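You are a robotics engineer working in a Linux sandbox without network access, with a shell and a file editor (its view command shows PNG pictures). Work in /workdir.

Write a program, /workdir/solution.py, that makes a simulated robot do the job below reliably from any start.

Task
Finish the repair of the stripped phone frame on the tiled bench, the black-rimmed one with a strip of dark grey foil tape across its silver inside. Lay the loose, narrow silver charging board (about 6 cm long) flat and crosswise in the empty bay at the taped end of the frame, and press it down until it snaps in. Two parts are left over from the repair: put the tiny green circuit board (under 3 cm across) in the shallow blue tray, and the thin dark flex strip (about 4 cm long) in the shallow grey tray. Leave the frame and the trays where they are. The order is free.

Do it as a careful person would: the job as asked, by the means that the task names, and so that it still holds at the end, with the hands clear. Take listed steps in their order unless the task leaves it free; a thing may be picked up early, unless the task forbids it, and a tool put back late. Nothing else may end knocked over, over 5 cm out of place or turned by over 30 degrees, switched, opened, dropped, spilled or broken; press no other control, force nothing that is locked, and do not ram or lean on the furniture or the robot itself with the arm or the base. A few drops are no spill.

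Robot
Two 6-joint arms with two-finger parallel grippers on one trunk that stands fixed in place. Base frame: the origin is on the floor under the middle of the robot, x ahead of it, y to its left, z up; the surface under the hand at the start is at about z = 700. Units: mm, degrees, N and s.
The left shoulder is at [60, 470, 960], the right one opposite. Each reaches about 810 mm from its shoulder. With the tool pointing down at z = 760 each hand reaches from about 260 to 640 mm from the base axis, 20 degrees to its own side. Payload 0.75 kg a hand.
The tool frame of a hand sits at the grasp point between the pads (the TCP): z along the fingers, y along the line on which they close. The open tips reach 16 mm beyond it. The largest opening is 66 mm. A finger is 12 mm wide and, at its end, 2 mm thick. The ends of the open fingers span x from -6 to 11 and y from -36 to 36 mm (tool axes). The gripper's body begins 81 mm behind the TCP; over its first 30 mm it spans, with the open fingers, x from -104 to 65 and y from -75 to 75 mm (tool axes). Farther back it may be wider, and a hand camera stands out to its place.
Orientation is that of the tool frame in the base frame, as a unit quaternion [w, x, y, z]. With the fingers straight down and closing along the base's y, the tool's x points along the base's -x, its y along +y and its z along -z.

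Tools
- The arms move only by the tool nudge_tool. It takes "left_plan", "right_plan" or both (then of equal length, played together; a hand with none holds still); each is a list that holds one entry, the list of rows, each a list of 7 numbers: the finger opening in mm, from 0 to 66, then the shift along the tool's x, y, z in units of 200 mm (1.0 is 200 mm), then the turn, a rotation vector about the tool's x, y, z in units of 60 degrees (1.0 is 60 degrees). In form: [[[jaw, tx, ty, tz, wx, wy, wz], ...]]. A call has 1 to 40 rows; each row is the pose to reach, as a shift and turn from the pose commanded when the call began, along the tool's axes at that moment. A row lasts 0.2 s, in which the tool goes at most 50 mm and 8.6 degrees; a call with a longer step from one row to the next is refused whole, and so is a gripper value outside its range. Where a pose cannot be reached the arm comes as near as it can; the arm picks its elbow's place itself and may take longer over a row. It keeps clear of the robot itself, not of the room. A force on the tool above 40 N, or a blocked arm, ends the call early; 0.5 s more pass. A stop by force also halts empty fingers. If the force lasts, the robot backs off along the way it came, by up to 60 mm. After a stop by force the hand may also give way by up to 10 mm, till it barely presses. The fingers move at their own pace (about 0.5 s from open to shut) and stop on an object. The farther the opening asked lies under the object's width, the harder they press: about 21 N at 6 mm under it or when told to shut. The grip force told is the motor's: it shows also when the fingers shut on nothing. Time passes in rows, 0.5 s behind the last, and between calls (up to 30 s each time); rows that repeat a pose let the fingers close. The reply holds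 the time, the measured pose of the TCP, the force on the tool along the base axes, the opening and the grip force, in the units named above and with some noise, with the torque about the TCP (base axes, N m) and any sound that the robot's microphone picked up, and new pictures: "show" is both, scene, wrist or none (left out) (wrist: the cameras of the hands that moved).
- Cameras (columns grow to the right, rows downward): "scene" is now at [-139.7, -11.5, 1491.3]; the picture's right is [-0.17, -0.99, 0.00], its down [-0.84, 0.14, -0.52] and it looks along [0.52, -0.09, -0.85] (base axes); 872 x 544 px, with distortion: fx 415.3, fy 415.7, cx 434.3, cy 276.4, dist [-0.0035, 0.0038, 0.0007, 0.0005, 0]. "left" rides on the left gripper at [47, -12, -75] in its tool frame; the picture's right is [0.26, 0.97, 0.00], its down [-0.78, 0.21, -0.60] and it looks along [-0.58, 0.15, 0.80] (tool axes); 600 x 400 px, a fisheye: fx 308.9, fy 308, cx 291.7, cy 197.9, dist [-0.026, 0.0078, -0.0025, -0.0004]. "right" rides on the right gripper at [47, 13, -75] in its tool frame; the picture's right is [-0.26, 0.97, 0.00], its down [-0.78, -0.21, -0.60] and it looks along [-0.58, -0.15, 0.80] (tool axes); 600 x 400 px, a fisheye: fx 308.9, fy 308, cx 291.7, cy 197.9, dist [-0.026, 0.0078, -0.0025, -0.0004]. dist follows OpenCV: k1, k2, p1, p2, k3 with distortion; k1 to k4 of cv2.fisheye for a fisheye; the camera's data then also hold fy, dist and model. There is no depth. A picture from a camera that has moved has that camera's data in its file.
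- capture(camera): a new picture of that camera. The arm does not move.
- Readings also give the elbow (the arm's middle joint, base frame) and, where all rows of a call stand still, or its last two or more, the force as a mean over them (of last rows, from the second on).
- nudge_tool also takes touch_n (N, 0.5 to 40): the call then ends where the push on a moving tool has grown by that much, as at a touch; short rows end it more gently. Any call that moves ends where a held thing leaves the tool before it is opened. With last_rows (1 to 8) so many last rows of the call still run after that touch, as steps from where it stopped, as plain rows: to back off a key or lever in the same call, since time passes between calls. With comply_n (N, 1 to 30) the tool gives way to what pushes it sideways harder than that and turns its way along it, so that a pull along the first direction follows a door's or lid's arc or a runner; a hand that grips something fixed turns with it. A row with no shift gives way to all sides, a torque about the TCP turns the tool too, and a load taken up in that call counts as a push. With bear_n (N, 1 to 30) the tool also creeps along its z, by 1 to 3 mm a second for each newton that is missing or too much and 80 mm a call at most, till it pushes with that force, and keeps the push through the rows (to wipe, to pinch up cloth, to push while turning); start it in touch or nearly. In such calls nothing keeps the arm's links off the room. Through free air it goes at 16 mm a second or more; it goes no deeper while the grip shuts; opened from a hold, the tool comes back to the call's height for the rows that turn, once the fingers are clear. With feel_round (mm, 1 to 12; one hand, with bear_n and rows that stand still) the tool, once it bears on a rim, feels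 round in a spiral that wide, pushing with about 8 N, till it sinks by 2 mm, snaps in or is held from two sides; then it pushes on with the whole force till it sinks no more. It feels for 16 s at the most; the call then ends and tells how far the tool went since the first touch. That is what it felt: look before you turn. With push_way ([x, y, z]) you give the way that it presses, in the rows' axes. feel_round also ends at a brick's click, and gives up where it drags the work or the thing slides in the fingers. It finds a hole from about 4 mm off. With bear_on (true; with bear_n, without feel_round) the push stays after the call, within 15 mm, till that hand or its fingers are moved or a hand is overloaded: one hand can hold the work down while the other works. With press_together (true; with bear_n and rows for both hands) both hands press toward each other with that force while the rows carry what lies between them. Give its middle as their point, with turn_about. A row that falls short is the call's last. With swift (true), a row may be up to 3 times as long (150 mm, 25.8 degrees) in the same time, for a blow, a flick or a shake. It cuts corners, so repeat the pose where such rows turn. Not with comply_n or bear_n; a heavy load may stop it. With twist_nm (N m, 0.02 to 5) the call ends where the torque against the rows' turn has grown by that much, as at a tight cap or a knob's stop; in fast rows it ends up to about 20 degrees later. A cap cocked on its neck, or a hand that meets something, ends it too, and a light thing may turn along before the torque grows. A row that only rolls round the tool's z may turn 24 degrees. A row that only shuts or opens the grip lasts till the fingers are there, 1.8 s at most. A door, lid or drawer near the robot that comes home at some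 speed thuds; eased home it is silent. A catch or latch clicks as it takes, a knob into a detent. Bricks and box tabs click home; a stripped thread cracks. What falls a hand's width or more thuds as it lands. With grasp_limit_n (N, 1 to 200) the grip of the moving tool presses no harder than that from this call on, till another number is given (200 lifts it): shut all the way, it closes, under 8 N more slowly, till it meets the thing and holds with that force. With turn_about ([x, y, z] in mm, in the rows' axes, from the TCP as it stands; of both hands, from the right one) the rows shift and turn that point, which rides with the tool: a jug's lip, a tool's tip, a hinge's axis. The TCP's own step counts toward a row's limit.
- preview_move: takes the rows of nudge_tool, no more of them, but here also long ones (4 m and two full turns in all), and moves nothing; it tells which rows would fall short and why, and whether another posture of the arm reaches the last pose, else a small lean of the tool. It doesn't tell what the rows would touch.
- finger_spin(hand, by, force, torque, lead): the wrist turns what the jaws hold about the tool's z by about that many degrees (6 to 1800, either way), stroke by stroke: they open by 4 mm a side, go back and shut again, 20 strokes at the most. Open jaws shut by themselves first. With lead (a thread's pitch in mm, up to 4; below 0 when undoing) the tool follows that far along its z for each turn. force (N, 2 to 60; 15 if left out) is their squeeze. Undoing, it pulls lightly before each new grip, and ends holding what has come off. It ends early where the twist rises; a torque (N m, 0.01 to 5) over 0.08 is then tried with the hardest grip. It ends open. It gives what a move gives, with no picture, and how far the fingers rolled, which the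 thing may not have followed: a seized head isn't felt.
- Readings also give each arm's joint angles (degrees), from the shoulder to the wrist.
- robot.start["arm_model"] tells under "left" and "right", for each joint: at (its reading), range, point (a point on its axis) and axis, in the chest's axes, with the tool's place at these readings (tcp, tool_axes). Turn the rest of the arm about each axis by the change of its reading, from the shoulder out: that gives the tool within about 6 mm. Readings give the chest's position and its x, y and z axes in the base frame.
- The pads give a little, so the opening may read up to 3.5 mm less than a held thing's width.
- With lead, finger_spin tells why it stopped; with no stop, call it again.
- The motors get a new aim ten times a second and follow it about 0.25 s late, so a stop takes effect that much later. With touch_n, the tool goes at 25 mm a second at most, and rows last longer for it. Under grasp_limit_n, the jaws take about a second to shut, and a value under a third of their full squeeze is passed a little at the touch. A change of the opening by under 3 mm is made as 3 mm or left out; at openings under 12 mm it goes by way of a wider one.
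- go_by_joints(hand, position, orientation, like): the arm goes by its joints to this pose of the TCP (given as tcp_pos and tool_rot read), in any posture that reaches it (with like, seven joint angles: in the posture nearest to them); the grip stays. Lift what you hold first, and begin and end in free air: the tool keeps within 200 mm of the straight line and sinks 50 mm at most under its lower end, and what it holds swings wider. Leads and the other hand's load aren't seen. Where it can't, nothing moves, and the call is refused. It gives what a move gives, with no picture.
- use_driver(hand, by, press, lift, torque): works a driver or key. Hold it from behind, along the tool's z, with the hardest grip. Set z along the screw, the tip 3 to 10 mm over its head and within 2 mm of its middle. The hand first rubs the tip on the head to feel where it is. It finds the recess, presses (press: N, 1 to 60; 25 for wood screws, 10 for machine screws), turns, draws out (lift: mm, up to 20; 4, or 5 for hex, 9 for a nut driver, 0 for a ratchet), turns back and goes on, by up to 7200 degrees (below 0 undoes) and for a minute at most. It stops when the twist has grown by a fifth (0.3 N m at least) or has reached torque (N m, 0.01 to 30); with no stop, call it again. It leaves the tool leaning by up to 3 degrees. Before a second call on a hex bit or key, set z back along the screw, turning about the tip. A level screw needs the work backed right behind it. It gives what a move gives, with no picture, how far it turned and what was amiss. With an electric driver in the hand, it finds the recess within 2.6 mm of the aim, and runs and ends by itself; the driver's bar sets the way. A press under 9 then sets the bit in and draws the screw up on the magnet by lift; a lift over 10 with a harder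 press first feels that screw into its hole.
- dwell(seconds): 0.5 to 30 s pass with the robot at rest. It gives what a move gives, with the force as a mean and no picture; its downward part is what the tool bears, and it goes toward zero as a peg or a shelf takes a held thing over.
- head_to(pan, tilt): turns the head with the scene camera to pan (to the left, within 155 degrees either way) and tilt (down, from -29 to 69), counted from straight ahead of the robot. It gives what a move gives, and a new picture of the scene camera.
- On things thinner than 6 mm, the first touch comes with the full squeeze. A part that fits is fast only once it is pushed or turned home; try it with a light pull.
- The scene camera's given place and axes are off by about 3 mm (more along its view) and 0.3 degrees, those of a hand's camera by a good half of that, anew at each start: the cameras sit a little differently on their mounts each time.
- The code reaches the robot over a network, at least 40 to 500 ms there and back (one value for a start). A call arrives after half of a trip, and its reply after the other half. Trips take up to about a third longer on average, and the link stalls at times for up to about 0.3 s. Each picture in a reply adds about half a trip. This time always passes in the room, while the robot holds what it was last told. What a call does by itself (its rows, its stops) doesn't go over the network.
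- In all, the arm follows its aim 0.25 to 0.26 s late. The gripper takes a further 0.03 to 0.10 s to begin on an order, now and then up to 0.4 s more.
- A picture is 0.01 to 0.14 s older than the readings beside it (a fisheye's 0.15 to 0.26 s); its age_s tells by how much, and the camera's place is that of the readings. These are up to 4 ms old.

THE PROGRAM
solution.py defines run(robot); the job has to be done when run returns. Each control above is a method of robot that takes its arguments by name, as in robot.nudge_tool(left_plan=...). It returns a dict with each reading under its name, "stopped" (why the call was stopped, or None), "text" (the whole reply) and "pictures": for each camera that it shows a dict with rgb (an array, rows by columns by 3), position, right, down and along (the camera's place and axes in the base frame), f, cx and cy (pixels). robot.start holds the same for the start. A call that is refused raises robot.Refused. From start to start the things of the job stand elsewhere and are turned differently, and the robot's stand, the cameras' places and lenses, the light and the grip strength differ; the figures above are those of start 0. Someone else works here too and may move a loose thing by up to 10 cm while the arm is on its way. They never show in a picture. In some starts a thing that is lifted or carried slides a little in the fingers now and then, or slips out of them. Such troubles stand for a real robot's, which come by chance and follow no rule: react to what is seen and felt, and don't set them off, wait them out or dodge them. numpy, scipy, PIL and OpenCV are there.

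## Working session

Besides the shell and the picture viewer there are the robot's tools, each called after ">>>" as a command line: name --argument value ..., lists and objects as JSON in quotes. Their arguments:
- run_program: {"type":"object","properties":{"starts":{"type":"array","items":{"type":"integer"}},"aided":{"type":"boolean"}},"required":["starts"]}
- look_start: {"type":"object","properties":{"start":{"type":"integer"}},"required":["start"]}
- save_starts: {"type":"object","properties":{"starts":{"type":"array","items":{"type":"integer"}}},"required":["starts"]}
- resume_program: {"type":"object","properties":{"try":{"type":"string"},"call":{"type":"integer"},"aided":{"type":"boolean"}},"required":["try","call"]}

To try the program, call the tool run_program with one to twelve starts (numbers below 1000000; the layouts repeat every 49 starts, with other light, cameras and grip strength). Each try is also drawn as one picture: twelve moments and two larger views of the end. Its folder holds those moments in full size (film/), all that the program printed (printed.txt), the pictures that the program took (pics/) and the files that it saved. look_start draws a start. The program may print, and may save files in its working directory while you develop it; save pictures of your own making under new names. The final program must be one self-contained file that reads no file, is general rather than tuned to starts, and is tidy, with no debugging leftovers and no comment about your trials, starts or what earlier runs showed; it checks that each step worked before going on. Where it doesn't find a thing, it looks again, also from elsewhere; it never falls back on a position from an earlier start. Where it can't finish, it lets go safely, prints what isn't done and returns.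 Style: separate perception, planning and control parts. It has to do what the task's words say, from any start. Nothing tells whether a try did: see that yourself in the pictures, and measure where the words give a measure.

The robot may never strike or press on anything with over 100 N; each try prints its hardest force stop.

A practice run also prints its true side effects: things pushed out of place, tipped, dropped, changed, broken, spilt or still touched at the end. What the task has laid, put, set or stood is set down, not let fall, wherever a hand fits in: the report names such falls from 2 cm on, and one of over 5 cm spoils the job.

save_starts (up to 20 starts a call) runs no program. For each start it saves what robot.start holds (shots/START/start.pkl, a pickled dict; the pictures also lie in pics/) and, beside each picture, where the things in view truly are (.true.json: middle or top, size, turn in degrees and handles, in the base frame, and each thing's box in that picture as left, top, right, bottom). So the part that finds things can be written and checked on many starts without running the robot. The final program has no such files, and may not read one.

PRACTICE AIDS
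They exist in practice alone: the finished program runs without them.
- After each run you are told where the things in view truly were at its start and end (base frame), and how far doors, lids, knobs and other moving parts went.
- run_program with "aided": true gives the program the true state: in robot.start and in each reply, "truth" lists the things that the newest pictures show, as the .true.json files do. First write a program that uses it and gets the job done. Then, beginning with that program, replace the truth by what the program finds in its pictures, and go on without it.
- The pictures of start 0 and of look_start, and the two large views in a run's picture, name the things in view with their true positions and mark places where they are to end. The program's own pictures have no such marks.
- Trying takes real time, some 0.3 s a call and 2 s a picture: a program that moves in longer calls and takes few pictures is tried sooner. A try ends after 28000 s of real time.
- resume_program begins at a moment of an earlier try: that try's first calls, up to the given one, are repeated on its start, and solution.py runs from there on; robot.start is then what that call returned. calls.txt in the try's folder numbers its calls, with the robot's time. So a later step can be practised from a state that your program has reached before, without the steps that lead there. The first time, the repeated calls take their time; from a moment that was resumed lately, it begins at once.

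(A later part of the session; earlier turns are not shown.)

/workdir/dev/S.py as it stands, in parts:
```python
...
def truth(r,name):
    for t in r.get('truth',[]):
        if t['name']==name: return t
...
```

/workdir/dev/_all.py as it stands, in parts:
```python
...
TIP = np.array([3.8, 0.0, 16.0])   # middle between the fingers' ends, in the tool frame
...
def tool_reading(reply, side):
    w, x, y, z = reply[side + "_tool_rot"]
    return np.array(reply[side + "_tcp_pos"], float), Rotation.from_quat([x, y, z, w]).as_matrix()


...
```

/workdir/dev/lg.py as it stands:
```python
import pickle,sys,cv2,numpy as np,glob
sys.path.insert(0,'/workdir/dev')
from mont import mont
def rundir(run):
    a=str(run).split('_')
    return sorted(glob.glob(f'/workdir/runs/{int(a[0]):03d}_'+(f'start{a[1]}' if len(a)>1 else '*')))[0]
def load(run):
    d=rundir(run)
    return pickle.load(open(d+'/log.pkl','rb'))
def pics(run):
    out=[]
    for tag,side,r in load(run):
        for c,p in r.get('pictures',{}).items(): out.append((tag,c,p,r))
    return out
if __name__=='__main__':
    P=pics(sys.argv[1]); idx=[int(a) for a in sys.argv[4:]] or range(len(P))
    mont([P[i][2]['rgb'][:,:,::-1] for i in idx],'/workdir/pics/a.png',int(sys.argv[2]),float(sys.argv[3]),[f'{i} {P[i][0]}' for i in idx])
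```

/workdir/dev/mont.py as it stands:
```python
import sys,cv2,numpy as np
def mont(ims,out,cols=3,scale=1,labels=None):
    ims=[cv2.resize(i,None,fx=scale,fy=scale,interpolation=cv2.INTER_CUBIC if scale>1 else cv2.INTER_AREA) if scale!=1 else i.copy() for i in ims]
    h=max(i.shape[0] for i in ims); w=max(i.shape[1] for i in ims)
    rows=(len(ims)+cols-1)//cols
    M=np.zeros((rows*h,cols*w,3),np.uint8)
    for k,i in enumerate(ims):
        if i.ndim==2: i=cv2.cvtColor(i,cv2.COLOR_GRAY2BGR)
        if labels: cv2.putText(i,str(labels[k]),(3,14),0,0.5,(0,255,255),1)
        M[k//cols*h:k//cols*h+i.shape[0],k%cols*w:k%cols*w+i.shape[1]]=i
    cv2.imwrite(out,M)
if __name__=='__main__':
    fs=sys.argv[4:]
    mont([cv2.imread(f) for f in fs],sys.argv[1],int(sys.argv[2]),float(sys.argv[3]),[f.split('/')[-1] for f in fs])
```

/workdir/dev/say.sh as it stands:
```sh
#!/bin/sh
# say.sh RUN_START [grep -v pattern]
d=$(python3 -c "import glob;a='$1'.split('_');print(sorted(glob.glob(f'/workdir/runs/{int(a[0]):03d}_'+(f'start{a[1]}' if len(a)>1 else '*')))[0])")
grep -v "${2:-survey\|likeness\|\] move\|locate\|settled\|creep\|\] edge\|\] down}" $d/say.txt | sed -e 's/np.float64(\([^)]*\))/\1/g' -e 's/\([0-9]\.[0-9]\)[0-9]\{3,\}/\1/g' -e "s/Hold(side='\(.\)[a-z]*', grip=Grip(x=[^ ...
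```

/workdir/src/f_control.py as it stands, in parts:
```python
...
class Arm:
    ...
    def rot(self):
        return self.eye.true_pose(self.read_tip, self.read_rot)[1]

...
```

>>> run_program --starts '[2,12,17,0,1,3,4,6,14,19]' --aided true

```text
start 2: the program ran to its end; ended at 644 s after 226 calls; force stops 0; side effects: none; picture: runs/041_start2/film.png
truly, at the start (base frame, mm): stripped phone frame middle [433.0, -86.0, 703.0], turned 74.0 degrees; small circuit board middle [278.0, 106.0, 701.0], turned 97.0 degrees; board tray top [479.0, 150.0, 702.0], turned -72.0 degrees; black flex strip middle [350.0, -234.0, 701.0], turned 145.0 degrees; scrap tray top [461.0, -349.0, 702.0], turned 20.0 degrees; charging board middle [370.0, 30.0, 702.0], turned -90.0 degrees; blue board tray middle [479.0, 150.0, 712.0], turned -72.0 degrees; grey scrap tray middle [461.0, -349.0, 712.0], turned 20.0 degrees; foil tape strip middle [438.0, -127.0, 702.0], turned 74.0 degrees; foil tape tail middle [419.0, -121.0, 702.0], turned to -0.2 degrees (shut 0.0, open 100.0); foil tape tail middle [403.0, -117.0, 702.0], turned to 0.2 degrees (shut 0.0, open 100.0); empty red can middle [566.0, 354.0, 768.0], turned -132.0 degrees; white backlight panel middle [667.0, 226.0, 713.0], turned -128.0 degrees; small ivory phone shell middle [679.0, 201.0, 709.0], turned -95.0 degrees; black phone back cover middle [709.0, 167.0, 702.0], turned -52.0 degrees; half-peeled display middle [692.0, 254.0, 712.0], turned -122.0 degrees
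truly, at the end (base frame, mm): stripped phone frame middle [435.0, -85.0, 703.0], turned 75.0 degrees; small circuit board middle [487.0, 149.0, 703.0], turned -114.0 degrees; board tray top [480.0, 149.0, 702.0], turned -72.0 degrees; black flex strip middle [467.0, -352.0, 703.0], turned -156.0 degrees; scrap tray top [462.0, -349.0, 702.0], turned 20.0 degrees; empty red can middle [566.0, 354.0, 768.0], turned -132.0 degrees; grey scrap tray middle [462.0, -349.0, 712.0], turned 20.0 degrees; charging board middle [418.0, -145.0, 704.0], turned 75.0 degrees; blue board tray middle [480.0, 149.0, 712.0], turned -72.0 degrees; foil tape tail middle [421.0, -120.0, 702.0], turned to -0.2 degrees (shut 0.0, open 100.0); foil tape tail middle [406.0, -116.0, 702.0], turned to 0.2 degrees (shut 0.0, open 100.0); foil tape strip middle [440.0, -126.0, 702.0], turned 75.0 degrees; gold phone back cover middle [809.0, -318.0, 961.0], turned -147.0 degrees; white backlight panel middle [667.0, 226.0, 713.0], turned -128.0 degrees
truly, parts that move: foil tape tail turns from 0 (shut) to 100 (open) degrees: -0.2 at the start, -0.2 to -0.2 on the way, -0.2 at the end; foil tape tail turns from 0 (shut) to 100 (open) degrees: 0.2 at the start, 0.2 to 0.2 on the way, 0.2 at the end; curved tweezers arm turns from 0 (shut) to 4 (open) degrees: -0 at the start, -0 to -0 on the way, -0 at the end; near board catch slides from 0 (shut) to 1 (open) mm: -0 at the start, -0 to 0.7 on the way, -0 at the end; far board catch slides from 0 (shut) to 1 (open) mm: -0 at the start, -0 to 0.6 on the way, -0 at the end; foil tape tail turns from 0 (shut) to 100 (open) degrees: -0.2 at the start, -0.2 to -0.2 on the way, -0.2 at the end; foil tape tail turns from 0 (shut) to 100 (open) degrees: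 0.2 at the start, 0.2 to 0.2 on the way, 0.2 at the end; foil tape tail turns from 0 (shut) to 100 (open) degrees: -0.2 at the start, -0.2 to -0.2 on the way, -0.2 at the end

start 12: the program ran to its end; ended at 508 s after 199 calls; force stops 0; side effects: none; picture: runs/041_start12/film.png
truly, at the start (base frame, mm): stripped phone frame middle [497.0, -127.0, 703.0], turned -43.0 degrees; small circuit board middle [372.0, 161.0, 701.0], turned 61.0 degrees; board tray top [550.0, 120.0, 702.0], turned -90.0 degrees; black flex strip middle [317.0, -293.0, 701.0], turned -85.0 degrees; scrap tray top [484.0, -334.0, 702.0], turned -78.0 degrees; grey scrap tray middle [484.0, -334.0, 712.0], turned -78.0 degrees; foil tape strip middle [458.0, -113.0, 702.0], turned -43.0 degrees; foil tape tail middle [472.0, -98.0, 702.0], turned to -0.2 degrees (shut 0.0, open 100.0); foil tape tail middle [483.0, -87.0, 702.0], turned to 0.2 degrees (shut 0.0, open 100.0); charging board middle [420.0, 30.0, 702.0], turned -90.0 degrees; blue board tray middle [550.0, 120.0, 712.0], turned -90.0 degrees; narrow charger lead tip middle [643.0, -543.0, 703.0], turned 179.0 degrees; gold phone back cover middle [859.0, -318.0, 961.0], turned -147.0 degrees; dark phone frame middle [871.0, -342.0, 955.0], turned -152.0 degrees; wide charger lead tip middle [709.0, -518.0, 703.0], turned 135.0 degrees; empty red can middle [616.0, 354.0, 768.0], turned -132.0 degrees
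truly, at the end (base frame, mm): stripped phone frame middle [496.0, -129.0, 703.0], turned -42.0 degrees; small circuit board middle [553.0, 162.0, 703.0], turned -52.0 degrees; board tray top [550.0, 120.0, 702.0], turned -90.0 degrees; black flex strip middle [481.0, -336.0, 703.0], turned -157.0 degrees; scrap tray top [485.0, -334.0, 702.0], turned -78.0 degrees; grey scrap tray middle [485.0, -334.0, 712.0], turned -78.0 degrees; empty red can middle [616.0, 354.0, 768.0], turned -132.0 degrees; foil tape strip middle [457.0, -116.0, 702.0], turned -42.0 degrees; charging board middle [449.0, -88.0, 704.0], turned -43.0 degrees; foil tape tail middle [470.0, -101.0, 702.0], turned to -0.2 degrees (shut 0.0, open 100.0); foil tape tail middle [481.0, -89.0, 702.0], turned to 0.2 degrees (shut 0.0, open 100.0); blue board tray middle [550.0, 120.0, 712.0], turned -90.0 degrees; far board catch middle [471.0, -64.0, 703.0], slid to -0.0 (shut 0.0, open 1.0); glue crumb middle [611.0, 277.0, 701.0], turned 60.0 degrees
truly, parts that move: foil tape tail turns from 0 (shut) to 100 (open) degrees: -0.2 at the start, -0.2 to -0.2 on the way, -0.2 at the end; foil tape tail turns from 0 (shut) to 100 (open) degrees: 0.2 at the start, 0.2 to 0.2 on the way, 0.2 at the end; far board catch slides from 0 (shut) to 1 (open) mm: -0 at the start, -0 to -0 on the way, -0 at the end; near board catch slides from 0 (shut) to 1 (open) mm: -0 at the start, -0 to -0 on the way, -0 at the end; foil tape tail turns from 0 (shut) to 100 (open) degrees: -0.2 at the start, -0.2 to -0.2 on the way, -0.2 at the end; foil tape tail turns from 0 (shut) to 100 (open) degrees: 0.2 at the start, 0.2 to 0.2 on the way, 0.2 at the end; foil tape tail turns from 0 (shut) to 100 (open) degrees: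 -0.2 at the start, -0.2 to -0.2 on the way, -0.2 at the end; foil tape tail turns from 0 (shut) to 100 (open) degrees: 0.2 at the start, 0.2 to 0.2 on the way, 0.2 at the end

start 17: the program ran to its end; ended at 829 s after 330 calls; force stops 0; side effects: none; picture: runs/041_start17/film.png
truly, at the start (base frame, mm): stripped phone frame middle [381.0, -132.0, 703.0], turned 69.0 degrees; small circuit board middle [302.0, 67.0, 701.0], turned 31.0 degrees; board tray top [499.0, 102.0, 702.0], turned -86.0 degrees; black flex strip middle [272.0, -223.0, 701.0], turned -119.0 degrees; scrap tray top [451.0, -376.0, 702.0], turned -166.0 degrees; grey scrap tray middle [451.0, -376.0, 712.0], turned -166.0 degrees; charging board middle [370.0, 30.0, 702.0], turned -90.0 degrees; blue board tray middle [499.0, 102.0, 712.0], turned -86.0 degrees; near board catch middle [388.0, -202.0, 703.0], slid to -0.0 (shut 0.0, open 1.0); foil tape strip middle [382.0, -173.0, 702.0], turned 69.0 degrees; foil tape tail middle [363.0, -166.0, 702.0], turned to -0.2 degrees (shut 0.0, open 100.0); far board catch middle [329.0, -179.0, 703.0], slid to -0.0 (shut 0.0, open 1.0); foil tape tail middle [349.0, -160.0, 702.0], turned to 0.2 degrees (shut 0.0, open 100.0); narrow charger lead tip middle [593.0, -543.0, 703.0], turned 179.0 degrees; empty red can middle [566.0, 354.0, 768.0], turned -132.0 degrees; wide charger lead tip middle [659.0, -518.0, 703.0], turned 135.0 degrees
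truly, at the end (base frame, mm): stripped phone frame middle [382.0, -132.0, 703.0], turned 69.0 degrees; small circuit board middle [497.0, 101.0, 703.0], turned -53.0 degrees; board tray top [499.0, 102.0, 702.0], turned -86.0 degrees; black flex strip middle [447.0, -368.0, 703.0], turned -157.0 degrees; scrap tray top [452.0, -376.0, 702.0], turned -166.0 degrees; empty red can middle [566.0, 354.0, 768.0], turned -132.0 degrees; charging board middle [360.0, -191.0, 704.0], turned 68.0 degrees; foil tape strip middle [384.0, -174.0, 702.0], turned 69.0 degrees; foil tape tail middle [365.0, -166.0, 702.0], turned to -0.2 degrees (shut 0.0, open 100.0); foil tape tail middle [350.0, -161.0, 702.0], turned to 0.2 degrees (shut 0.0, open 100.0); grey scrap tray middle [452.0, -376.0, 712.0], turned -166.0 degrees; blue board tray middle [499.0, 102.0, 712.0], turned -86.0 degrees; gold phone back cover middle [809.0, -318.0, 961.0], turned -147.0 degrees; white backlight panel middle [667.0, 226.0, 713.0], turned -128.0 degrees
truly, parts that move: near board catch slides from 0 (shut) to 1 (open) mm: -0 at the start, -0 to 0.7 on the way, -0 at the end; foil tape tail turns from 0 (shut) to 100 (open) degrees: -0.2 at the start, -0.2 to -0.2 on the way, -0.2 at the end; far board catch slides from 0 (shut) to 1 (open) mm: -0 at the start, -0 to 0.4 on the way, -0 at the end; foil tape tail turns from 0 (shut) to 100 (open) degrees: 0.2 at the start, 0.2 to 0.2 on the way, 0.2 at the end; foil tape tail turns from 0 (shut) to 100 (open) degrees: -0.2 at the start, -0.2 to -0.2 on the way, -0.2 at the end; foil tape tail turns from 0 (shut) to 100 (open) degrees: 0.2 at the start, 0.2 to 0.2 on the way, 0.2 at the end

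start 0: the program ran to its end; ended at 704 s after 263 calls; force stops 0; side effects: none; picture: runs/041_start0/film.png
truly, at the start (base frame, mm): stripped phone frame middle [500.0, 3.0, 703.0], turned -2.0 degrees; small circuit board middle [363.0, 246.0, 701.0], turned -124.0 degrees; board tray top [494.0, 214.0, 702.0], turned -76.0 degrees; black flex strip middle [433.0, -221.0, 701.0], turned 90.0 degrees; scrap tray top [589.0, -258.0, 702.0], turned 62.0 degrees; charging board middle [470.0, 80.0, 702.0], turned -90.0 degrees; blue board tray middle [494.0, 214.0, 712.0], turned -76.0 degrees; foil tape tail middle [463.0, 24.0, 702.0], turned to 0.2 degrees (shut 0.0, open 100.0); foil tape tail middle [462.0, 8.0, 702.0], turned to -0.2 degrees (shut 0.0, open 100.0); foil tape strip middle [461.0, -11.0, 702.0], turned -2.0 degrees; grey scrap tray middle [589.0, -258.0, 712.0], turned 62.0 degrees; empty red can middle [666.0, 404.0, 768.0], turned -132.0 degrees
truly, at the end (base frame, mm): stripped phone frame middle [500.0, 0.0, 703.0], turned -2.0 degrees; small circuit board middle [486.0, 224.0, 703.0], turned -174.0 degrees; board tray top [495.0, 215.0, 702.0], turned -76.0 degrees; black flex strip middle [576.0, -256.0, 703.0], turned -101.0 degrees; scrap tray top [589.0, -258.0, 702.0], turned 62.0 degrees; blue board tray middle [495.0, 215.0, 712.0], turned -76.0 degrees; grey scrap tray middle [589.0, -258.0, 712.0], turned 62.0 degrees; far board catch middle [439.0, 34.0, 703.0], slid to -0.0 (shut 0.0, open 1.0); empty red can middle [666.0, 404.0, 768.0], turned -132.0 degrees; foil tape tail middle [463.0, 22.0, 702.0], turned to 0.2 degrees (shut 0.0, open 100.0); foil tape strip middle [462.0, -14.0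, 702.0], turned -2.0 degrees; charging board middle [438.0, 3.0, 704.0], turned -3.0 degrees; foil tape tail middle [463.0, 6.0, 702.0], turned to -0.2 degrees (shut 0.0, open 100.0)
truly, parts that move: foil tape tail turns from 0 (shut) to 100 (open) degrees: 0.2 at the start, 0.2 to 0.2 on the way, 0.2 at the end; foil tape tail turns from 0 (shut) to 100 (open) degrees: -0.2 at the start, -0.2 to -0.2 on the way, -0.2 at the end; far board catch slides from 0 (shut) to 1 (open) mm: -0 at the start, -0 to 0.2 on the way, -0 at the end; near board catch slides from 0 (shut) to 1 (open) mm: -0 at the start, -0 to 0.7 on the way, -0 at the end; foil tape tail turns from 0 (shut) to 100 (open) degrees: 0.2 at the start, 0.2 to 0.2 on the way, 0.2 at the end; foil tape tail turns from 0 (shut) to 100 (open) degrees: 0.2 at the start, 0.2 to 0.2 on the way, 0.2 at the end; foil tape tail turns from 0 (shut) to 100 (open) degrees: -0.2 at the start, -0.2 to -0.2 on the way, -0.2 at the end; foil tape tail turns from 0 (shut) to 100 (open) degrees: 0.2 at the start, 0.2 to 0.2 on the way, 0.2 at the end

start 1: the program ran to its end; ended at 1124 s after 391 calls; force stops 0; side effects: none; picture: runs/041_start1/film.png
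truly, at the start (base frame, mm): stripped phone frame middle [474.0, -17.0, 703.0], turned -27.0 degrees; small circuit board middle [306.0, 115.0, 701.0], turned 94.0 degrees; board tray top [500.0, 170.0, 702.0], turned -90.0 degrees; black flex strip middle [314.0, -261.0, 701.0], turned -125.0 degrees; scrap tray top [479.0, -368.0, 702.0], turned -150.0 degrees; charging board middle [370.0, 80.0, 702.0], turned -90.0 degrees; grey scrap tray middle [479.0, -368.0, 712.0], turned -150.0 degrees; foil tape tail middle [449.0, 18.0, 702.0], turned to 0.2 degrees (shut 0.0, open 100.0); foil tape tail middle [442.0, 4.0, 702.0], turned to -0.2 degrees (shut 0.0, open 100.0); blue board tray middle [500.0, 170.0, 712.0], turned -90.0 degrees; foil tape strip middle [433.0, -14.0, 702.0], turned -27.0 degrees; gold phone back cover middle [809.0, -268.0, 961.0], turned -147.0 degrees; dark phone frame middle [821.0, -292.0, 955.0], turned -152.0 degrees; narrow charger lead tip middle [593.0, -493.0, 703.0], turned 179.0 degrees; empty red can middle [566.0, 404.0, 768.0], turned -132.0 degrees; wide charger lead tip middle [659.0, -468.0, 703.0], turned 135.0 degrees
truly, at the end (base frame, mm): stripped phone frame middle [475.0, -23.0, 703.0], turned -27.0 degrees; small circuit board middle [506.0, 180.0, 703.0], turned -114.0 degrees; board tray top [500.0, 170.0, 702.0], turned -90.0 degrees; black flex strip middle [476.0, -359.0, 703.0], turned -153.0 degrees; scrap tray top [480.0, -368.0, 702.0], turned -150.0 degrees; empty red can middle [566.0, 404.0, 768.0], turned -132.0 degrees; blue board tray middle [500.0, 170.0, 712.0], turned -90.0 degrees; grey scrap tray middle [480.0, -368.0, 712.0], turned -150.0 degrees; foil tape strip middle [434.0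, -20.0, 702.0], turned -27.0 degrees; foil tape tail middle [450.0, 12.0, 702.0], turned to 0.2 degrees (shut 0.0, open 100.0); gold phone back cover middle [809.0, -268.0, 961.0], turned -147.0 degrees; charging board middle [420.0, 5.0, 704.0], turned -26.0 degrees; foil tape tail middle [443.0, -2.0, 702.0], turned to -0.2 degrees (shut 0.0, open 100.0); white backlight panel middle [667.0, 276.0, 713.0], turned -128.0 degrees
truly, parts that move: foil tape tail turns from 0 (shut) to 100 (open) degrees: 0.2 at the start, 0.2 to 0.2 on the way, 0.2 at the end; foil tape tail turns from 0 (shut) to 100 (open) degrees: -0.2 at the start, -0.2 to -0.2 on the way, -0.2 at the end; far board catch slides from 0 (shut) to 1 (open) mm: -0 at the start, -0 to 0.8 on the way, -0 at the end; near board catch slides from 0 (shut) to 1 (open) mm: -0 at the start, -0 to 0.8 on the way, -0 at the end; foil tape tail turns from 0 (shut) to 100 (open) degrees: -0.2 at the start, -0.2 to -0.2 on the way, -0.2 at the end; foil tape tail turns from 0 (shut) to 100 (open) degrees: 0.2 at the start, 0.2 to 0.2 on the way, 0.2 at the end; foil tape tail turns from 0 (shut) to 100 (open) degrees: 0.2 at the start, 0.2 to 0.2 on the way, 0.2 at the end; foil tape tail turns from 0 (shut) to 100 (open) degrees: -0.2 at the start, -0.2 to -0.2 on the way, -0.2 at the end

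start 3: the program ran to its end; ended at 604 s after 215 calls; force stops 0; side effects: none; picture: runs/041_start3/film.png
truly, at the start (base frame, mm): stripped phone frame middle [425.0, 24.0, 703.0], turned -17.0 degrees; small circuit board middle [371.0, 284.0, 701.0], turned -152.0 degrees; board tray top [500.0, 270.0, 702.0], turned -90.0 degrees; black flex strip middle [280.0, -149.0, 701.0], turned 126.0 degrees; scrap tray top [412.0, -234.0, 702.0], turned 3.0 degrees; charging board middle [370.0, 180.0, 702.0], turned -90.0 degrees; blue board tray middle [500.0, 270.0, 712.0], turned -90.0 degrees; foil tape tail middle [394.0, 54.0, 702.0], turned to 0.2 degrees (shut 0.0, open 100.0); foil tape tail middle [390.0, 39.0, 702.0], turned to -0.2 degrees (shut 0.0, open 100.0); near board catch middle [356.0, 12.0, 703.0], slid to -0.0 (shut 0.0, open 1.0); foil tape strip middle [384.0, 20.0, 702.0], turned -17.0 degrees; empty red can middle [566.0, 504.0, 768.0], turned -132.0 degrees; grey scrap tray middle [412.0, -234.0, 712.0], turned 3.0 degrees; white backlight panel middle [667.0, 376.0, 713.0], turned -128.0 degrees; small ivory phone shell middle [679.0, 351.0, 709.0], turned -95.0 degrees; black phone back cover middle [709.0, 317.0, 702.0], turned -52.0 degrees
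truly, at the end (base frame, mm): stripped phone frame middle [424.0, 23.0, 703.0], turned -16.0 degrees; small circuit board middle [509.0, 272.0, 703.0], turned -177.0 degrees; board tray top [500.0, 274.0, 702.0], turned -90.0 degrees; black flex strip middle [415.0, -239.0, 703.0], turned -157.0 degrees; scrap tray top [414.0, -233.0, 702.0], turned 3.0 degrees; grey scrap tray middle [414.0, -233.0, 712.0], turned 3.0 degrees; blue board tray middle [500.0, 274.0, 712.0], turned -90.0 degrees; foil tape tail middle [393.0, 53.0, 702.0], turned to 0.2 degrees (shut 0.0, open 100.0); charging board middle [364.0, 41.0, 704.0], turned -18.0 degrees; foil tape tail middle [389.0, 38.0, 702.0], turned to -0.2 degrees (shut 0.0, open 100.0); empty red can middle [566.0, 504.0, 768.0], turned -132.0 degrees; foil tape strip middle [383.0, 19.0, 702.0], turned -16.0 degrees; narrow charger lead tip middle [593.0, -393.0, 703.0], turned 179.0 degrees; gold phone back cover middle [809.0, -168.0, 961.0], turned -147.0 degrees
truly, parts that move: foil tape tail turns from 0 (shut) to 100 (open) degrees: 0.2 at the start, 0.2 to 0.2 on the way, 0.2 at the end; foil tape tail turns from 0 (shut) to 100 (open) degrees: -0.2 at the start, -0.2 to -0.2 on the way, -0.2 at the end; near board catch slides from 0 (shut) to 1 (open) mm: -0 at the start, -0 to 0.7 on the way, -0 at the end; far board catch slides from 0 (shut) to 1 (open) mm: -0 at the start, -0 to 0.3 on the way, -0 at the end; foil tape tail turns from 0 (shut) to 100 (open) degrees: -0.2 at the start, -0.2 to -0.2 on the way, -0.2 at the end; foil tape tail turns from 0 (shut) to 100 (open) degrees: 0.2 at the start, 0.2 to 0.2 on the way, 0.2 at the end; foil tape tail turns from 0 (shut) to 100 (open) degrees: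 0.2 at the start, 0.2 to 0.2 on the way, 0.2 at the end; foil tape tail turns from 0 (shut) to 100 (open) degrees: 0.2 at the start, 0.2 to 0.2 on the way, 0.2 at the end

start 4: the program ran to its end; ended at 476 s after 202 calls; force stops 0; side effects: none; picture: runs/041_start4/film.png
truly, at the start (base frame, mm): stripped phone frame middle [446.0, 4.0, 703.0], turned -97.0 degrees; small circuit board middle [446.0, 303.0, 701.0], turned 100.0 degrees; board tray top [541.0, 210.0, 702.0], turned 91.0 degrees; black flex strip middle [407.0, -140.0, 701.0], turned -104.0 degrees; scrap tray top [534.0, -223.0, 702.0], turned -12.0 degrees; blue board tray middle [541.0, 210.0, 712.0], turned 91.0 degrees; charging board middle [420.0, 130.0, 702.0], turned -90.0 degrees; foil tape strip middle [435.0, 44.0, 702.0], turned -97.0 degrees; foil tape tail middle [455.0, 41.0, 702.0], turned to -0.2 degrees (shut 0.0, open 100.0); foil tape tail middle [471.0, 39.0, 702.0], turned to 0.2 degrees (shut 0.0, open 100.0); empty red can middle [616.0, 454.0, 768.0], turned -132.0 degrees; grey scrap tray middle [534.0, -223.0, 712.0], turned -12.0 degrees; white backlight panel middle [717.0, 326.0, 713.0], turned -128.0 degrees; small ivory phone shell middle [729.0, 301.0, 709.0], turned -95.0 degrees; half-peeled display middle [742.0, 354.0, 712.0], turned -122.0 degrees; white tablet back cover middle [731.0, 372.0, 707.0], turned -89.0 degrees
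truly, at the end (base frame, mm): stripped phone frame middle [444.0, 6.0, 703.0], turned -97.0 degrees; small circuit board middle [546.0, 212.0, 703.0], turned -85.0 degrees; board tray top [543.0, 209.0, 702.0], turned 91.0 degrees; black flex strip middle [534.0, -224.0, 703.0], turned 145.0 degrees; scrap tray top [536.0, -222.0, 702.0], turned -12.0 degrees; grey scrap tray middle [536.0, -222.0, 712.0], turned -12.0 degrees; blue board tray middle [543.0, 209.0, 712.0], turned 91.0 degrees; near board catch middle [420.0, 72.0, 703.0], slid to -0.0 (shut 0.0, open 1.0); charging board middle [452.0, 68.0, 704.0], turned -97.0 degrees; far board catch middle [483.0, 64.0, 703.0], slid to -0.0 (shut 0.0, open 1.0); foil tape strip middle [433.0, 46.0, 702.0], turned -97.0 degrees; foil tape tail middle [453.0, 44.0, 702.0], turned to -0.2 degrees (shut 0.0, open 100.0); empty red can middle [616.0, 454.0, 768.0], turned -132.0 degrees; foil tape tail middle [469.0, 42.0, 702.0], turned to 0.2 degrees (shut 0.0, open 100.0)
truly, parts that move: foil tape tail turns from 0 (shut) to 100 (open) degrees: -0.2 at the start, -0.2 to -0.2 on the way, -0.2 at the end; foil tape tail turns from 0 (shut) to 100 (open) degrees: 0.2 at the start, 0.2 to 0.2 on the way, 0.2 at the end; near board catch slides from 0 (shut) to 1 (open) mm: -0 at the start, -0 to -0 on the way, -0 at the end; far board catch slides from 0 (shut) to 1 (open) mm: -0 at the start, -0 to 0.6 on the way, -0 at the end; foil tape tail turns from 0 (shut) to 100 (open) degrees: -0.2 at the start, -0.2 to -0.2 on the way, -0.2 at the end; foil tape tail turns from 0 (shut) to 100 (open) degrees: 0.2 at the start, 0.2 to 0.2 on the way, 0.2 at the end; foil tape tail turns from 0 (shut) to 100 (open)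 degrees: -0.2 at the start, -0.2 to -0.2 on the way, -0.2 at the end; foil tape tail turns from 0 (shut) to 100 (open) degrees: 0.2 at the start, 0.2 to 0.2 on the way, 0.2 at the end

start 6: the program ran to its end; ended at 494 s after 201 calls; force stops 0; side effects: none; picture: runs/041_start6/film.png
truly, at the start (base frame, mm): stripped phone frame middle [425.0, -32.0, 703.0], turned 29.0 degrees; small circuit board middle [306.0, 148.0, 701.0], turned 50.0 degrees; board tray top [500.0, 170.0, 702.0], turned -90.0 degrees; black flex strip middle [385.0, -192.0, 701.0], turned 169.0 degrees; scrap tray top [471.0, -375.0, 702.0], turned -4.0 degrees; grey scrap tray middle [471.0, -375.0, 712.0], turned -4.0 degrees; charging board middle [370.0, 80.0, 702.0], turned -90.0 degrees; foil tape strip middle [400.0, -65.0, 702.0], turned 29.0 degrees; foil tape tail middle [390.0, -47.0, 702.0], turned to -0.2 degrees (shut 0.0, open 100.0); far board catch middle [355.0, -35.0, 703.0], slid to -0.0 (shut 0.0, open 1.0); narrow charger lead tip middle [593.0, -493.0, 703.0], turned 179.0 degrees; foil tape tail middle [382.0, -33.0, 702.0], turned to 0.2 degrees (shut 0.0, open 100.0); blue board tray middle [500.0, 170.0, 712.0], turned -90.0 degrees; wide charger lead tip middle [659.0, -468.0, 703.0], turned 135.0 degrees; gold phone back cover middle [809.0, -268.0, 961.0], turned -147.0 degrees; white charging lead middle [674.0, -532.0, 711.0]
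truly, at the end (base frame, mm): stripped phone frame middle [425.0, -33.0, 703.0], turned 29.0 degrees; small circuit board middle [505.0, 181.0, 703.0], turned -114.0 degrees; board tray top [500.0, 170.0, 702.0], turned -90.0 degrees; black flex strip middle [471.0, -361.0, 703.0], turned -152.0 degrees; scrap tray top [473.0, -374.0, 702.0], turned -4.0 degrees; empty red can middle [566.0, 404.0, 768.0], turned -132.0 degrees; blue board tray middle [500.0, 170.0, 712.0], turned -90.0 degrees; grey scrap tray middle [473.0, -374.0, 712.0], turned -4.0 degrees; charging board middle [370.0, -63.0, 704.0], turned 28.0 degrees; foil tape strip middle [399.0, -65.0, 702.0], turned 29.0 degrees; foil tape tail middle [390.0, -48.0, 702.0], turned to -0.2 degrees (shut 0.0, open 100.0); foil tape tail middle [382.0, -34.0, 702.0], turned to 0.2 degrees (shut 0.0, open 100.0); gold phone back cover middle [809.0, -268.0, 961.0], turned -147.0 degrees; white backlight panel middle [667.0, 276.0, 713.0], turned -128.0 degrees
truly, parts that move: foil tape tail turns from 0 (shut) to 100 (open) degrees: -0.2 at the start, -0.2 to -0.2 on the way, -0.2 at the end; far board catch slides from 0 (shut) to 1 (open) mm: -0 at the start, -0 to 0.1 on the way, -0 at the end; foil tape tail turns from 0 (shut) to 100 (open) degrees: 0.2 at the start, 0.2 to 0.2 on the way, 0.2 at the end; near board catch slides from 0 (shut) to 1 (open) mm: -0 at the start, -0 to -0 on the way, -0 at the end; foil tape tail turns from 0 (shut) to 100 (open) degrees: -0.2 at the start, -0.2 to -0.2 on the way, -0.2 at the end; foil tape tail turns from 0 (shut) to 100 (open) degrees: -0.2 at the start, -0.2 to -0.2 on the way, -0.2 at the end; foil tape tail turns from 0 (shut) to 100 (open) degrees: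 0.2 at the start, 0.2 to 0.2 on the way, 0.2 at the end

start 14: the program ran to its end; ended at 1595 s after 546 calls; force stops 1, the hardest at 40 N; side effects: none; picture: runs/041_start14/film.png
truly, at the start (base frame, mm): stripped phone frame middle [354.0, -51.0, 703.0], turned -159.0 degrees; small circuit board middle [262.0, 240.0, 701.0], turned -28.0 degrees; board tray top [453.0, 138.0, 702.0], turned 89.0 degrees; black flex strip middle [276.0, -140.0, 701.0], turned -164.0 degrees; scrap tray top [425.0, -277.0, 702.0], turned -110.0 degrees; blue board tray middle [453.0, 138.0, 712.0], turned 89.0 degrees; charging board middle [320.0, 80.0, 702.0], turned -90.0 degrees; foil tape strip middle [384.0, -23.0, 702.0], turned -159.0 degrees; grey scrap tray middle [425.0, -277.0, 712.0], turned -110.0 degrees; foil tape tail middle [391.0, -41.0, 702.0], turned to -0.2 degrees (shut 0.0, open 100.0); foil tape tail middle [397.0, -56.0, 702.0], turned to 0.2 degrees (shut 0.0, open 100.0); empty red can middle [516.0, 404.0, 768.0], turned -132.0 degrees; white backlight panel middle [617.0, 276.0, 713.0], turned -128.0 degrees; small ivory phone shell middle [629.0, 251.0, 709.0], turned -95.0 degrees; black phone back cover middle [659.0, 217.0, 702.0], turned -52.0 degrees; half-peeled display middle [642.0, 304.0, 712.0], turned -122.0 degrees
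truly, at the end (base frame, mm): stripped phone frame middle [354.0, -51.0, 703.0], turned -159.0 degrees; small circuit board middle [465.0, 135.0, 703.0], turned -143.0 degrees; board tray top [453.0, 138.0, 702.0], turned 89.0 degrees; black flex strip middle [427.0, -285.0, 703.0], turned -168.0 degrees; scrap tray top [426.0, -276.0, 702.0], turned -110.0 degrees; empty red can middle [516.0, 404.0, 768.0], turned -132.0 degrees; grey scrap tray middle [426.0, -276.0, 712.0], turned -110.0 degrees; blue board tray middle [453.0, 138.0, 712.0], turned 89.0 degrees; gold phone back cover middle [759.0, -268.0, 961.0], turned -147.0 degrees; charging board middle [322.0, 90.0, 702.0], turned -89.0 degrees; dark phone frame middle [771.0, -292.0, 955.0], turned -152.0 degrees; foil tape tail middle [397.0, -56.0, 702.0], turned to 0.2 degrees (shut 0.0, open 100.0); white backlight panel middle [617.0, 276.0, 713.0], turned -128.0 degrees; foil tape tail middle [391.0, -41.0, 702.0], turned to -0.2 degrees (shut 0.0, open 100.0); small ivory phone shell middle [629.0, 251.0, 709.0], turned -95.0 degrees; foil tape strip middle [384.0, -23.0, 702.0], turned -159.0 degrees
truly, parts that move: foil tape tail turns from 0 (shut) to 100 (open) degrees: -0.2 at the start, -0.2 to -0.2 on the way, -0.2 at the end; foil tape tail turns from 0 (shut) to 100 (open) degrees: 0.2 at the start, 0.2 to 0.2 on the way, 0.2 at the end; curved tweezers arm turns from 0 (shut) to 4 (open) degrees: -0 at the start, -0 to -0 on the way, -0 at the end; near board catch slides from 0 (shut) to 1 (open) mm: -0 at the start, -0 to -0 on the way, -0 at the end; far board catch slides from 0 (shut) to 1 (open) mm: -0 at the start, -0 to -0 on the way, -0 at the end; pliers handle turns from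 0 (shut) to 38 (open) degrees: 0 at the start, 0 to 0 on the way, 0 at the end
Not done: putting the charging board in the phone frame (the charging board is not where it was).

start 19: the program ran to its end; ended at 601 s after 257 calls; force stops 0; side effects: flex cable tipped; picture: runs/041_start19/film.png
truly, at the start (base frame, mm): stripped phone frame middle [413.0, -134.0, 703.0], turned -38.0 degrees; small circuit board middle [260.0, 66.0, 701.0], turned -81.0 degrees; board tray top [419.0, 192.0, 702.0], turned 82.0 degrees; black flex strip middle [272.0, -266.0, 701.0], turned 36.0 degrees; scrap tray top [455.0, -350.0, 702.0], turned -109.0 degrees; grey scrap tray middle [455.0, -350.0, 712.0], turned -109.0 degrees; charging board middle [320.0, 30.0, 702.0], turned -90.0 degrees; foil tape strip middle [373.0, -123.0, 702.0], turned -38.0 degrees; foil tape tail middle [385.0, -108.0, 702.0], turned to -0.2 degrees (shut 0.0, open 100.0); blue board tray middle [419.0, 192.0, 712.0], turned 82.0 degrees; foil tape tail middle [395.0, -95.0, 702.0], turned to 0.2 degrees (shut 0.0, open 100.0); gold phone back cover middle [759.0, -318.0, 961.0], turned -147.0 degrees; dark phone frame middle [771.0, -342.0, 955.0], turned -152.0 degrees; empty red can middle [516.0, 354.0, 768.0], turned -132.0 degrees; curved tweezers arm middle [781.0, -125.0, 956.0], turned to -0.0 degrees (shut 0.0, open 4.0); curved tweezers middle [784.0, -136.0, 951.0], turned -55.0 degrees
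truly, at the end (base frame, mm): stripped phone frame middle [412.0, -135.0, 703.0], turned -37.0 degrees; small circuit board middle [426.0, 203.0, 703.0], turned -169.0 degrees; board tray top [419.0, 192.0, 702.0], turned 82.0 degrees; black flex strip middle [448.0, -346.0, 703.0], turned -22.0 degrees; scrap tray top [455.0, -354.0, 702.0], turned -108.0 degrees; empty red can middle [516.0, 354.0, 768.0], turned -132.0 degrees; blue board tray middle [419.0, 192.0, 712.0], turned 82.0 degrees; grey scrap tray middle [455.0, -354.0, 712.0], turned -108.0 degrees; foil tape strip middle [372.0, -124.0, 702.0], turned -37.0 degrees; foil tape tail middle [384.0, -108.0, 702.0], turned to -0.2 degrees (shut 0.0, open 100.0); gold phone back cover middle [759.0, -318.0, 961.0], turned -147.0 degrees; charging board middle [362.0, -97.0, 704.0], turned -37.0 degrees; foil tape tail middle [394.0, -96.0, 702.0], turned to 0.2 degrees (shut 0.0, open 100.0); dark phone frame middle [771.0, -342.0, 955.0], turned -152.0 degrees; white backlight panel middle [617.0, 226.0, 713.0], turned -128.0 degrees; white tablet back cover middle [631.0, 272.0, 707.0], turned -89.0 degrees
truly, parts that move: foil tape tail turns from 0 (shut) to 100 (open) degrees: -0.2 at the start, -0.2 to -0.2 on the way, -0.2 at the end; foil tape tail turns from 0 (shut) to 100 (open) degrees: 0.2 at the start, 0.2 to 0.2 on the way, 0.2 at the end; curved tweezers arm turns from 0 (shut) to 4 (open) degrees: -0 at the start, -0 to -0 on the way, -0 at the end; far board catch slides from 0 (shut) to 1 (open) mm: -0 at the start, -0 to -0 on the way, -0 at the end; near board catch slides from 0 (shut) to 1 (open) mm: -0 at the start, -0 to -0 on the way, -0 at the end; foil tape tail turns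 from 0 (shut) to 100 (open) degrees: -0.2 at the start, -0.2 to -0.2 on the way, -0.2 at the end; foil tape tail turns from 0 (shut) to 100 (open) degrees: -0.2 at the start, -0.2 to -0.2 on the way, -0.2 at the end; foil tape tail turns from 0 (shut) to 100 (open) degrees: 0.2 at the start, 0.2 to 0.2 on the way, 0.2 at the end
```

```bash
cd /workdir/dev; for s in 2 12 17 0 1 3 4 6 14 19; do echo "== $s"; grep "TROUBLE\|SOUND\|STOPPED\|UNSEEN" ../runs/041_start$s/say.txt | cut -c1-130; done
```

```text
== 2
[56] SOUND ['heard: snap']
== 12
[64] SOUND ['heard: snap']
[77] UNSEEN T(334.0,-374.0,701.0,y-107,t0)
[77] TROUBLE Lost('the flex strip is not where it was')
== 17
[24] TROUBLE Trouble('the fingers do not hold the charging board')
[92] SOUND ['heard: snap']
== 0
[70] SOUND ['heard: snap']
[148] TROUBLE Trouble('the fingers do not hold the flex strip')
== 1
[66] SOUND ['heard: snap']
[122] TROUBLE Trouble('the charging board is nowhere to be seen')
[325] TROUBLE Lost('the green board is not where it was')
== 3
[68] SOUND ['heard: snap']
== 4
[43] SOUND ['heard: snap']
== 6
[72] SOUND ['heard: snap']
== 14
[25] TROUBLE Lost('the phone frame is not where it was')
[67] TROUBLE Trouble('the fingers do not hold the charging board')
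[102] TROUBLE Lost('the phone frame is not where it was')
[148] TROUBLE Lost('the phone frame is not where it was')
[197] TROUBLE Lost('the phone frame is not where it was')
[267] TROUBLE Lost('the charging board is not where it was')
[280] TROUBLE Lost('the charging board is not where it was')
[308] TROUBLE Lost('the charging board is not where it was')
[328] STOPPED stopped in row 9 (right hand): the force on the tool passed its limit at 40 N (the readings are from after the stop)
[329] TROUBLE Trouble('the right arm was stopped: stopped in row 9 (right hand): the force on the tool passed its limit at 40 N (t
== 19
[47] SOUND ['heard: snap']
[112] STOPPED stopped in row 10 (right hand): the held thing left the tool; the commanded pose is now the measured one
[113] TROUBLE Trouble('the right arm was stopped: stopped in row 10 (right hand): the held thing left the tool; the commanded pose
```

```bash
cd /workdir/dev; ./say.sh 41_19 "\] move\|creep\|\] edge \|survey\|\] press \|lower\|settled\|likeness\|locate" | awk -F'[][]' '$2>=70 && $2<=190' | cut -c1-150
```

```text
[71] saw flex strip(272.8,-264.5,-0.3) err(0.8,0.5,-2)
[76] down [-0.72 -0.41 -0.65] [0.2 0.24 0.07] [-3.47 -2.09 7.93]
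[80] touch z -0.95
[81] shoved flex strip(239.5,-265.4,-0.3) err(1.5,0.6,-1)
[83] saw flex strip(240.2,-263.8,0.5) err(2.2,2.2,-1)
[83] EDGE 191.81 lean -36.0 inside 48.42 T(238.0,-266.0,701.0,y1,t0)
[83] SHOVE r g-0.4 w0.0, flip=0.0, lean=-36.0) flex strip(208.8,-263.8,0.5)
[85] down [-0.81 -1.07 -0.64] [-0.14 0.27 0.14] [-4.72 -3.7 8.04]
[88] touch z -0.7
[89] shoved flex strip(208.9,-263.4,0.5) err(1.9,2.6,-1)
[90] saw flex strip(209.0,-264.2,0.4) err(2.0,1.8,-1)
[90] EDGE 191.81 lean -37.0 inside 17.2 T(207.0,-266.0,701.0,y1,t0)
[90] SHOVE r g-0.3 w0.0, flip=0.0, lean=-37.0) flex strip(200.8,-264.2,0.4)
[96] down [-0.58 -0.4 -0.02] [0.04 0.08 0.12] [-6.4 -5.13 9.27]
[100] touch z -0.39
[101] shoved flex strip(200.1,-264.0,0.4) err(2.1,3.0,-1)
[102] saw flex strip(199.9,-264.4,0.0) err(1.9,2.6,-1)
[102] EDGE 191.36 lean -37.0 inside 8.5 T(198.0,-267.0,701.0,y1,t0)
[105] BITE [-0.34 0.14 0.06 -0.06 0.01 -0.05] [-2.5 -2.1 1.8] T(198.0,-267.0,701.0,y1,t0)
[106] grip 5.5 14.3 T(198.0,-267.0,701.0,y2,t0)
[108] grip 5.5 13.5 T(262.0,-268.0,709.0,y1,t0)
[111] grip 5.5 13.9 T(448.0,-346.0,724.0,y1,t21)
[112] STOPPED stopped in row 10 (right hand): the held thing left the tool; the commanded pose is now the measured one
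[113] TROUBLE Trouble('the right arm was stopped: stopped in row 10 (right hand): the held thing left the tool; the commanded pose is now the measured
[121] found flex strip(448.5,-348.1,361.1) ['err(176.5,-82.1,-13) VARIANT', 'err(0.5,-2.1,45) VARIANT']
[127] saw green board(258.9,61.8,276.1) err(-1.1,-4.2,3)
[127] SHOVE l g-276.0 w0.0, flip=0, lean=-12) green board(305.0,40.0,276.1)
[130] saw green board(259.8,63.1,276.0) err(-0.2,-2.9,3)
[134] down [ 2.51 -0.71 -0.81] [ 0.09 -0.41 0.22] [-1.51 1.6 4.57]
[137] touch z -0.67
[138] shoved green board(304.3,38.3,276.0) err(-0.7,-1.7,3)
[140] saw green board(305.5,36.9,276.1) err(0.5,-3.1,3)
[140] SHOVE l g90.0 w26.9, flip=0.0, lean=0.0) green board(304.1,37.7,180.0)
[143] saw green board(304.3,39.5,276.1) err(-0.7,-0.5,3)
[151] down [ 1.26 -0.75 -0.43] [ 0.12 -0.07 0.06] [-1.03 0.24 3.97]
[155] shoved green board(304.1,37.7,180.0) err(-7.9,-17.3,-32)
[156] saw green board(309.6,54.6,215.8) err(-2.4,-0.4,4)
[156] SHOVE l g90.0 w26.9, flip=0.0, lean=0.0) green board(309.2,55.2,180.0)
[158] saw green board(310.5,54.6,216.1) err(-1.5,-0.4,4)
[168] down [ 2.08 0.29 -0.42] [ 0.29 -0.16 0.07] [-0.34 0.42 4.06]
[172] shoved green board(309.2,55.2,180.0) err(-7.8,-4.8,6)
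[173] saw green board(315.0,59.7,177.9) err(-2.0,-0.3,4)
[173] SHOVE l g-177.9 w0.0, flip=0, lean=-12) green board(239.9,39.7,177.9)
[175] saw green board(314.8,56.2,177.8) err(-2.2,-3.8,4)
[181] down [ 1.89 -0.09 -0.05] [-0.03 -0.19 -0.1 ] [-7.97 9.21 4.08]
[186] touch z -0.62
[187] shoved green board(239.0,40.4,177.8) err(-2.0,-2.6,4)
[190] saw green board(240.2,35.5,174.6) err(-0.8,-7.5,1)
[190] EDGE 190.52 lean -37.0 inside 49.7 T(241.0,43.0,701.0,y174,t0)
[190] SHOVE l g-174.5 w0.0, flip=0.0, lean=-37.0) green board(203.7,35.5,174.6)
```

```bash
cd /workdir/dev; python3 - <<'E'
from S import *
for run,a,b,name in (('41_19',103,116,'black flex strip'),):
    L=load(run)
    for i in range(a,b):
        n,kw,r=L[i]; t=truth(r,name); tcp,rot=tool_reading(r,'right'); tip=tcp+rot@TIP
        print(i+1,n,len(kw.get('right_plan',[[]])[0]),tip,'lean',round(np.degrees(np.arcsin(rot[0,2])),1),r['right_finger_gap'],r['right_finger_force'],r['right_force'],t and (t['centre'],t['foot_top_z'],t['tilt'],t['yaw']))
E
grep -h "set down" ../runs/041_*/say.txt ../runs/038_*/say.txt | cut -c1-120
```

```text
104 nudge_tool 10 [ 180.78 -265.21  703.3 ] lean -39.0 15.3 0.1 [-5.6, -4.5, 0.2] ([198.0, -267.0, 701.0], [700.0, 701.0], 0, 23.0)
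105 nudge_tool 7 [ 182.   -264.52  703.37] lean -38.9 15.4 0.8 [-2.5, -2.1, 1.8] ([198.0, -267.0, 701.0], [700.0, 701.0], 0, 23.0)
106 nudge_tool 4 [ 182.1  -264.42  703.37] lean -38.9 5.5 14.3 [-2.7, -2.2, 1.5] ([198.0, -267.0, 701.0], [700.0, 701.0], 0, 24.0)
107 nudge_tool 9 [ 182.18 -264.41  709.6 ] lean -39.0 5.5 13.3 [-1.2, -0.8, -3.1] ([198.0, -267.0, 707.0], [706.0, 707.0], 0, 23.0)
108 nudge_tool 14 [ 245.96 -265.55  712.22] lean -39.1 5.5 13.5 [-6.0, -2.7, -1.2] ([262.0, -268.0, 709.0], [709.0, 710.0], 0, 23.0)
109 nudge_tool 10 [ 246.48 -265.2   752.14] lean -40.8 5.5 14.0 [3.7, 1.7, -3.1] ([262.0, -268.0, 748.0], [747.0, 750.0], 4, 22.0)
110 nudge_tool 26 [ 436.6  -344.37  753.05] lean -17.0 5.5 13.8 [2.2, 2.1, -1.9] ([450.0, -346.0, 757.0], [748.0, 765.0], 21, 23.0)
111 nudge_tool 10 [ 435.24 -344.48  720.88] lean -17.2 5.5 13.9 [-5.6, -0.1, -1.6] ([448.0, -346.0, 724.0], [716.0, 733.0], 21, 23.0)
112 nudge_tool 13 [ 436.04 -343.97  705.09] lean -17.2 1.0 2.4 [-7.9, -2.1, 2.3] ([448.0, -345.0, 709.0], [695.0, 723.0], 88, 0.0)
113 go_by_joints 0 [ 436.04 -343.97  705.09] lean -17.2 1.0 1.8 [-1.2, -1.0, 8.3] ([448.0, -345.0, 709.0], [695.0, 723.0], 88, 0.0)
114 nudge_tool 2 [ 436.04 -343.97  705.09] lean -17.2 1.0 2.1 [3.3, 0.9, -0.7] ([448.0, -345.0, 709.0], [695.0, 723.0], 88, 0.0)
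115 nudge_tool 4 [ 436.24 -343.52  705.79] lean -17.2 14.9 0.2 [2.7, 1.4, -1.2] ([449.0, -346.0, 703.0], [702.0, 703.0], 180, -22.0)
116 nudge_tool 11 [ 436.97 -343.07  735.58] lean -17.1 15.0 0.2 [5.8, 1.2, -3.6] ([448.0, -346.0, 703.0], [702.0, 703.0], 180, -22.0)
[192] set down [1.74 1.39 2.25] [0.05 0.41 7.19] T(578.0,-255.0,705.0,y-122,t5)
[255] set down [ 2.67 -1.8  -1.37] [-3.95  1.5   5.81] T(486.0,224.0,705.0,y-180,t1)
[312] set down [ 0.23 -0.09  0.43] [-8.05 -1.64 11.03] T(476.0,-359.0,705.0,y-176,t1)
[385] set down [ 1.88 -1.57 -0.11] [-2.39  1.24  6.81] T(507.0,180.0,706.0,y-122,t1)
[139] set down [ 0.29  0.48 -0.61] [-7.84 -2.18 11.11] T(481.0,-336.0,706.0,y-180,t1)
[193] set down [ 3.48 -1.82  4.06] [ 0.73 -0.68  7.05] T(553.0,161.0,706.0,y-58,t4)
[29] set down [ 0.93  2.8  -0.37] [-2.9  -4.98  4.02] T(321.0,83.0,702.0,y0,t0)
[106] set down [ 1.54  2.   -0.14] [5.8  8.98 4.5 ] T(320.0,86.0,702.0,y0,t0)
[152] set down [1.1  2.56 0.04] [4.71 8.64 3.23] T(320.0,87.0,702.0,y0,t0)
[201] set down [ 1.87  2.36 -0.37] [ 7.37 11.61  3.87] T(322.0,89.0,702.0,y1,t0)
[404] set down [ 0.02 -0.18 -1.71] [-8.12 -3.71 10.84] T(428.0,-280.0,713.0,y174,t26)
[538] set down [ 2.12 -1.2  -4.19] [-4.7   2.74  2.27] T(463.0,135.0,710.0,y-148,t22)
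[190] set down [-0.17 -0.31 -0.59] [-12.08  -2.59  10.66] T(448.0,-369.0,706.0,y-176,t1)
[322] set down [ 1.89 -1.94  0.74] [ 4.58 -3.5   4.5 ] T(498.0,100.0,705.0,y-59,t5)
[249] set down [ 1.79  0.47 -3.83] [-5.07  3.26  3.65] T(425.0,200.0,708.0,y-175,t22)
[167] set down [ 1.25  0.55 -0.24] [ 5.34  1.19 12.13] T(468.0,-353.0,705.0,y-178,t1)
[220] set down [ 4.03 -3.03  2.16] [ 3.58 -2.28  7.88] T(487.0,150.0,705.0,y-120,t2)
[140] set down [0.3  0.5  0.15] [ 1.34 -0.14 13.61] T(415.0,-238.0,705.0,y-179,t1)
[209] set down [ 2.33 -1.06  0.12] [-8.54  3.7   8.2 ] T(509.0,270.0,706.0,y177,t2)
[109] set down [ 1.47  1.27 -1.38] [2.96 1.53 4.25] T(534.0,-224.0,705.0,y123,t1)
[196] set down [ 2.59 -0.81  0.16] [-1.48  0.41  5.22] T(545.0,211.0,705.0,y-91,t1)
[26] set down [ 0.81 -1.73 -1.29] [-4.67  8.68  4.28] T(311.0,-84.0,702.0,y0,t0)
[134] set down [0.62 0.23 1.62] [-15.07  -3.95  13.78] T(472.0,-362.0,706.0,y-173,t2)
[195] set down [ 1.46 -0.85  0.  ] [-6.19  3.1   6.65] T(506.0,181.0,704.0,y-120,t5)
[480] set down [ 1.17  1.1  -0.44] [-2.91 -0.62 10.01] T(477.0,-335.0,705.0,y179,t1)
[172] set down [ 0.44  0.4  -0.53] [-0.91 -0.27 15.66] T(435.0,-360.0,706.0,y1,t1)
[242] set down [ 1.42 -0.66 -0.12] [-13.54   7.82   7.43] T(477.0,197.0,705.0,y177,t2)
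[27] set down [ 0.91 -1.23 -5.17] [  7.59 -12.01   0.08] T(363.0,-45.0,703.0,y178,t2)
[186] set down [ 1.47 -0.08 -1.3 ] [-5.12 -1.4   7.15] T(527.0,-283.0,706.0,y-179,t2)
[255] set down [ 1.79 -1.1  -0.77] [ 1.02 -1.03  4.46] T(551.0,235.0,706.0,y-90,t2)
[202] set down [-0.39  0.41 -0.71] [-12.05  -2.34  11.04] T(446.0,-369.0,705.0,y-179,t3)
[293] set down [1.84 0.3  1.14] [-3.   -1.88 11.83] T(475.0,-346.0,706.0,y1,t1)
[374] set down [ 1.7  -0.94 -0.05] [-10.91   6.03   8.47] T(468.0,187.0,704.0,y-179,t1)
[149] set down [ 0.82 -0.35  0.2 ] [-7.73 -3.1  11.2 ] T(468.0,-354.0,706.0,y-179,t1)
[151] set down [2.64 0.77 2.15] [-13.02  -4.28   7.17] T(585.0,-290.0,705.0,y-120,t1)
[263] set down [ 0.94 -0.76 -1.27] [11.01 -4.58  6.2 ] T(507.0,225.0,705.0,y-179,t1)
[446] set down [ 0.3  -0.1   0.56] [-6.9  -1.68 14.85] T(441.0,-386.0,706.0,y177,t1)
[504] set down [ 1.38 -1.58 -0.64] [ 5.63 -4.45  4.11] T(487.0,110.0,706.0,y-88,t2)
```

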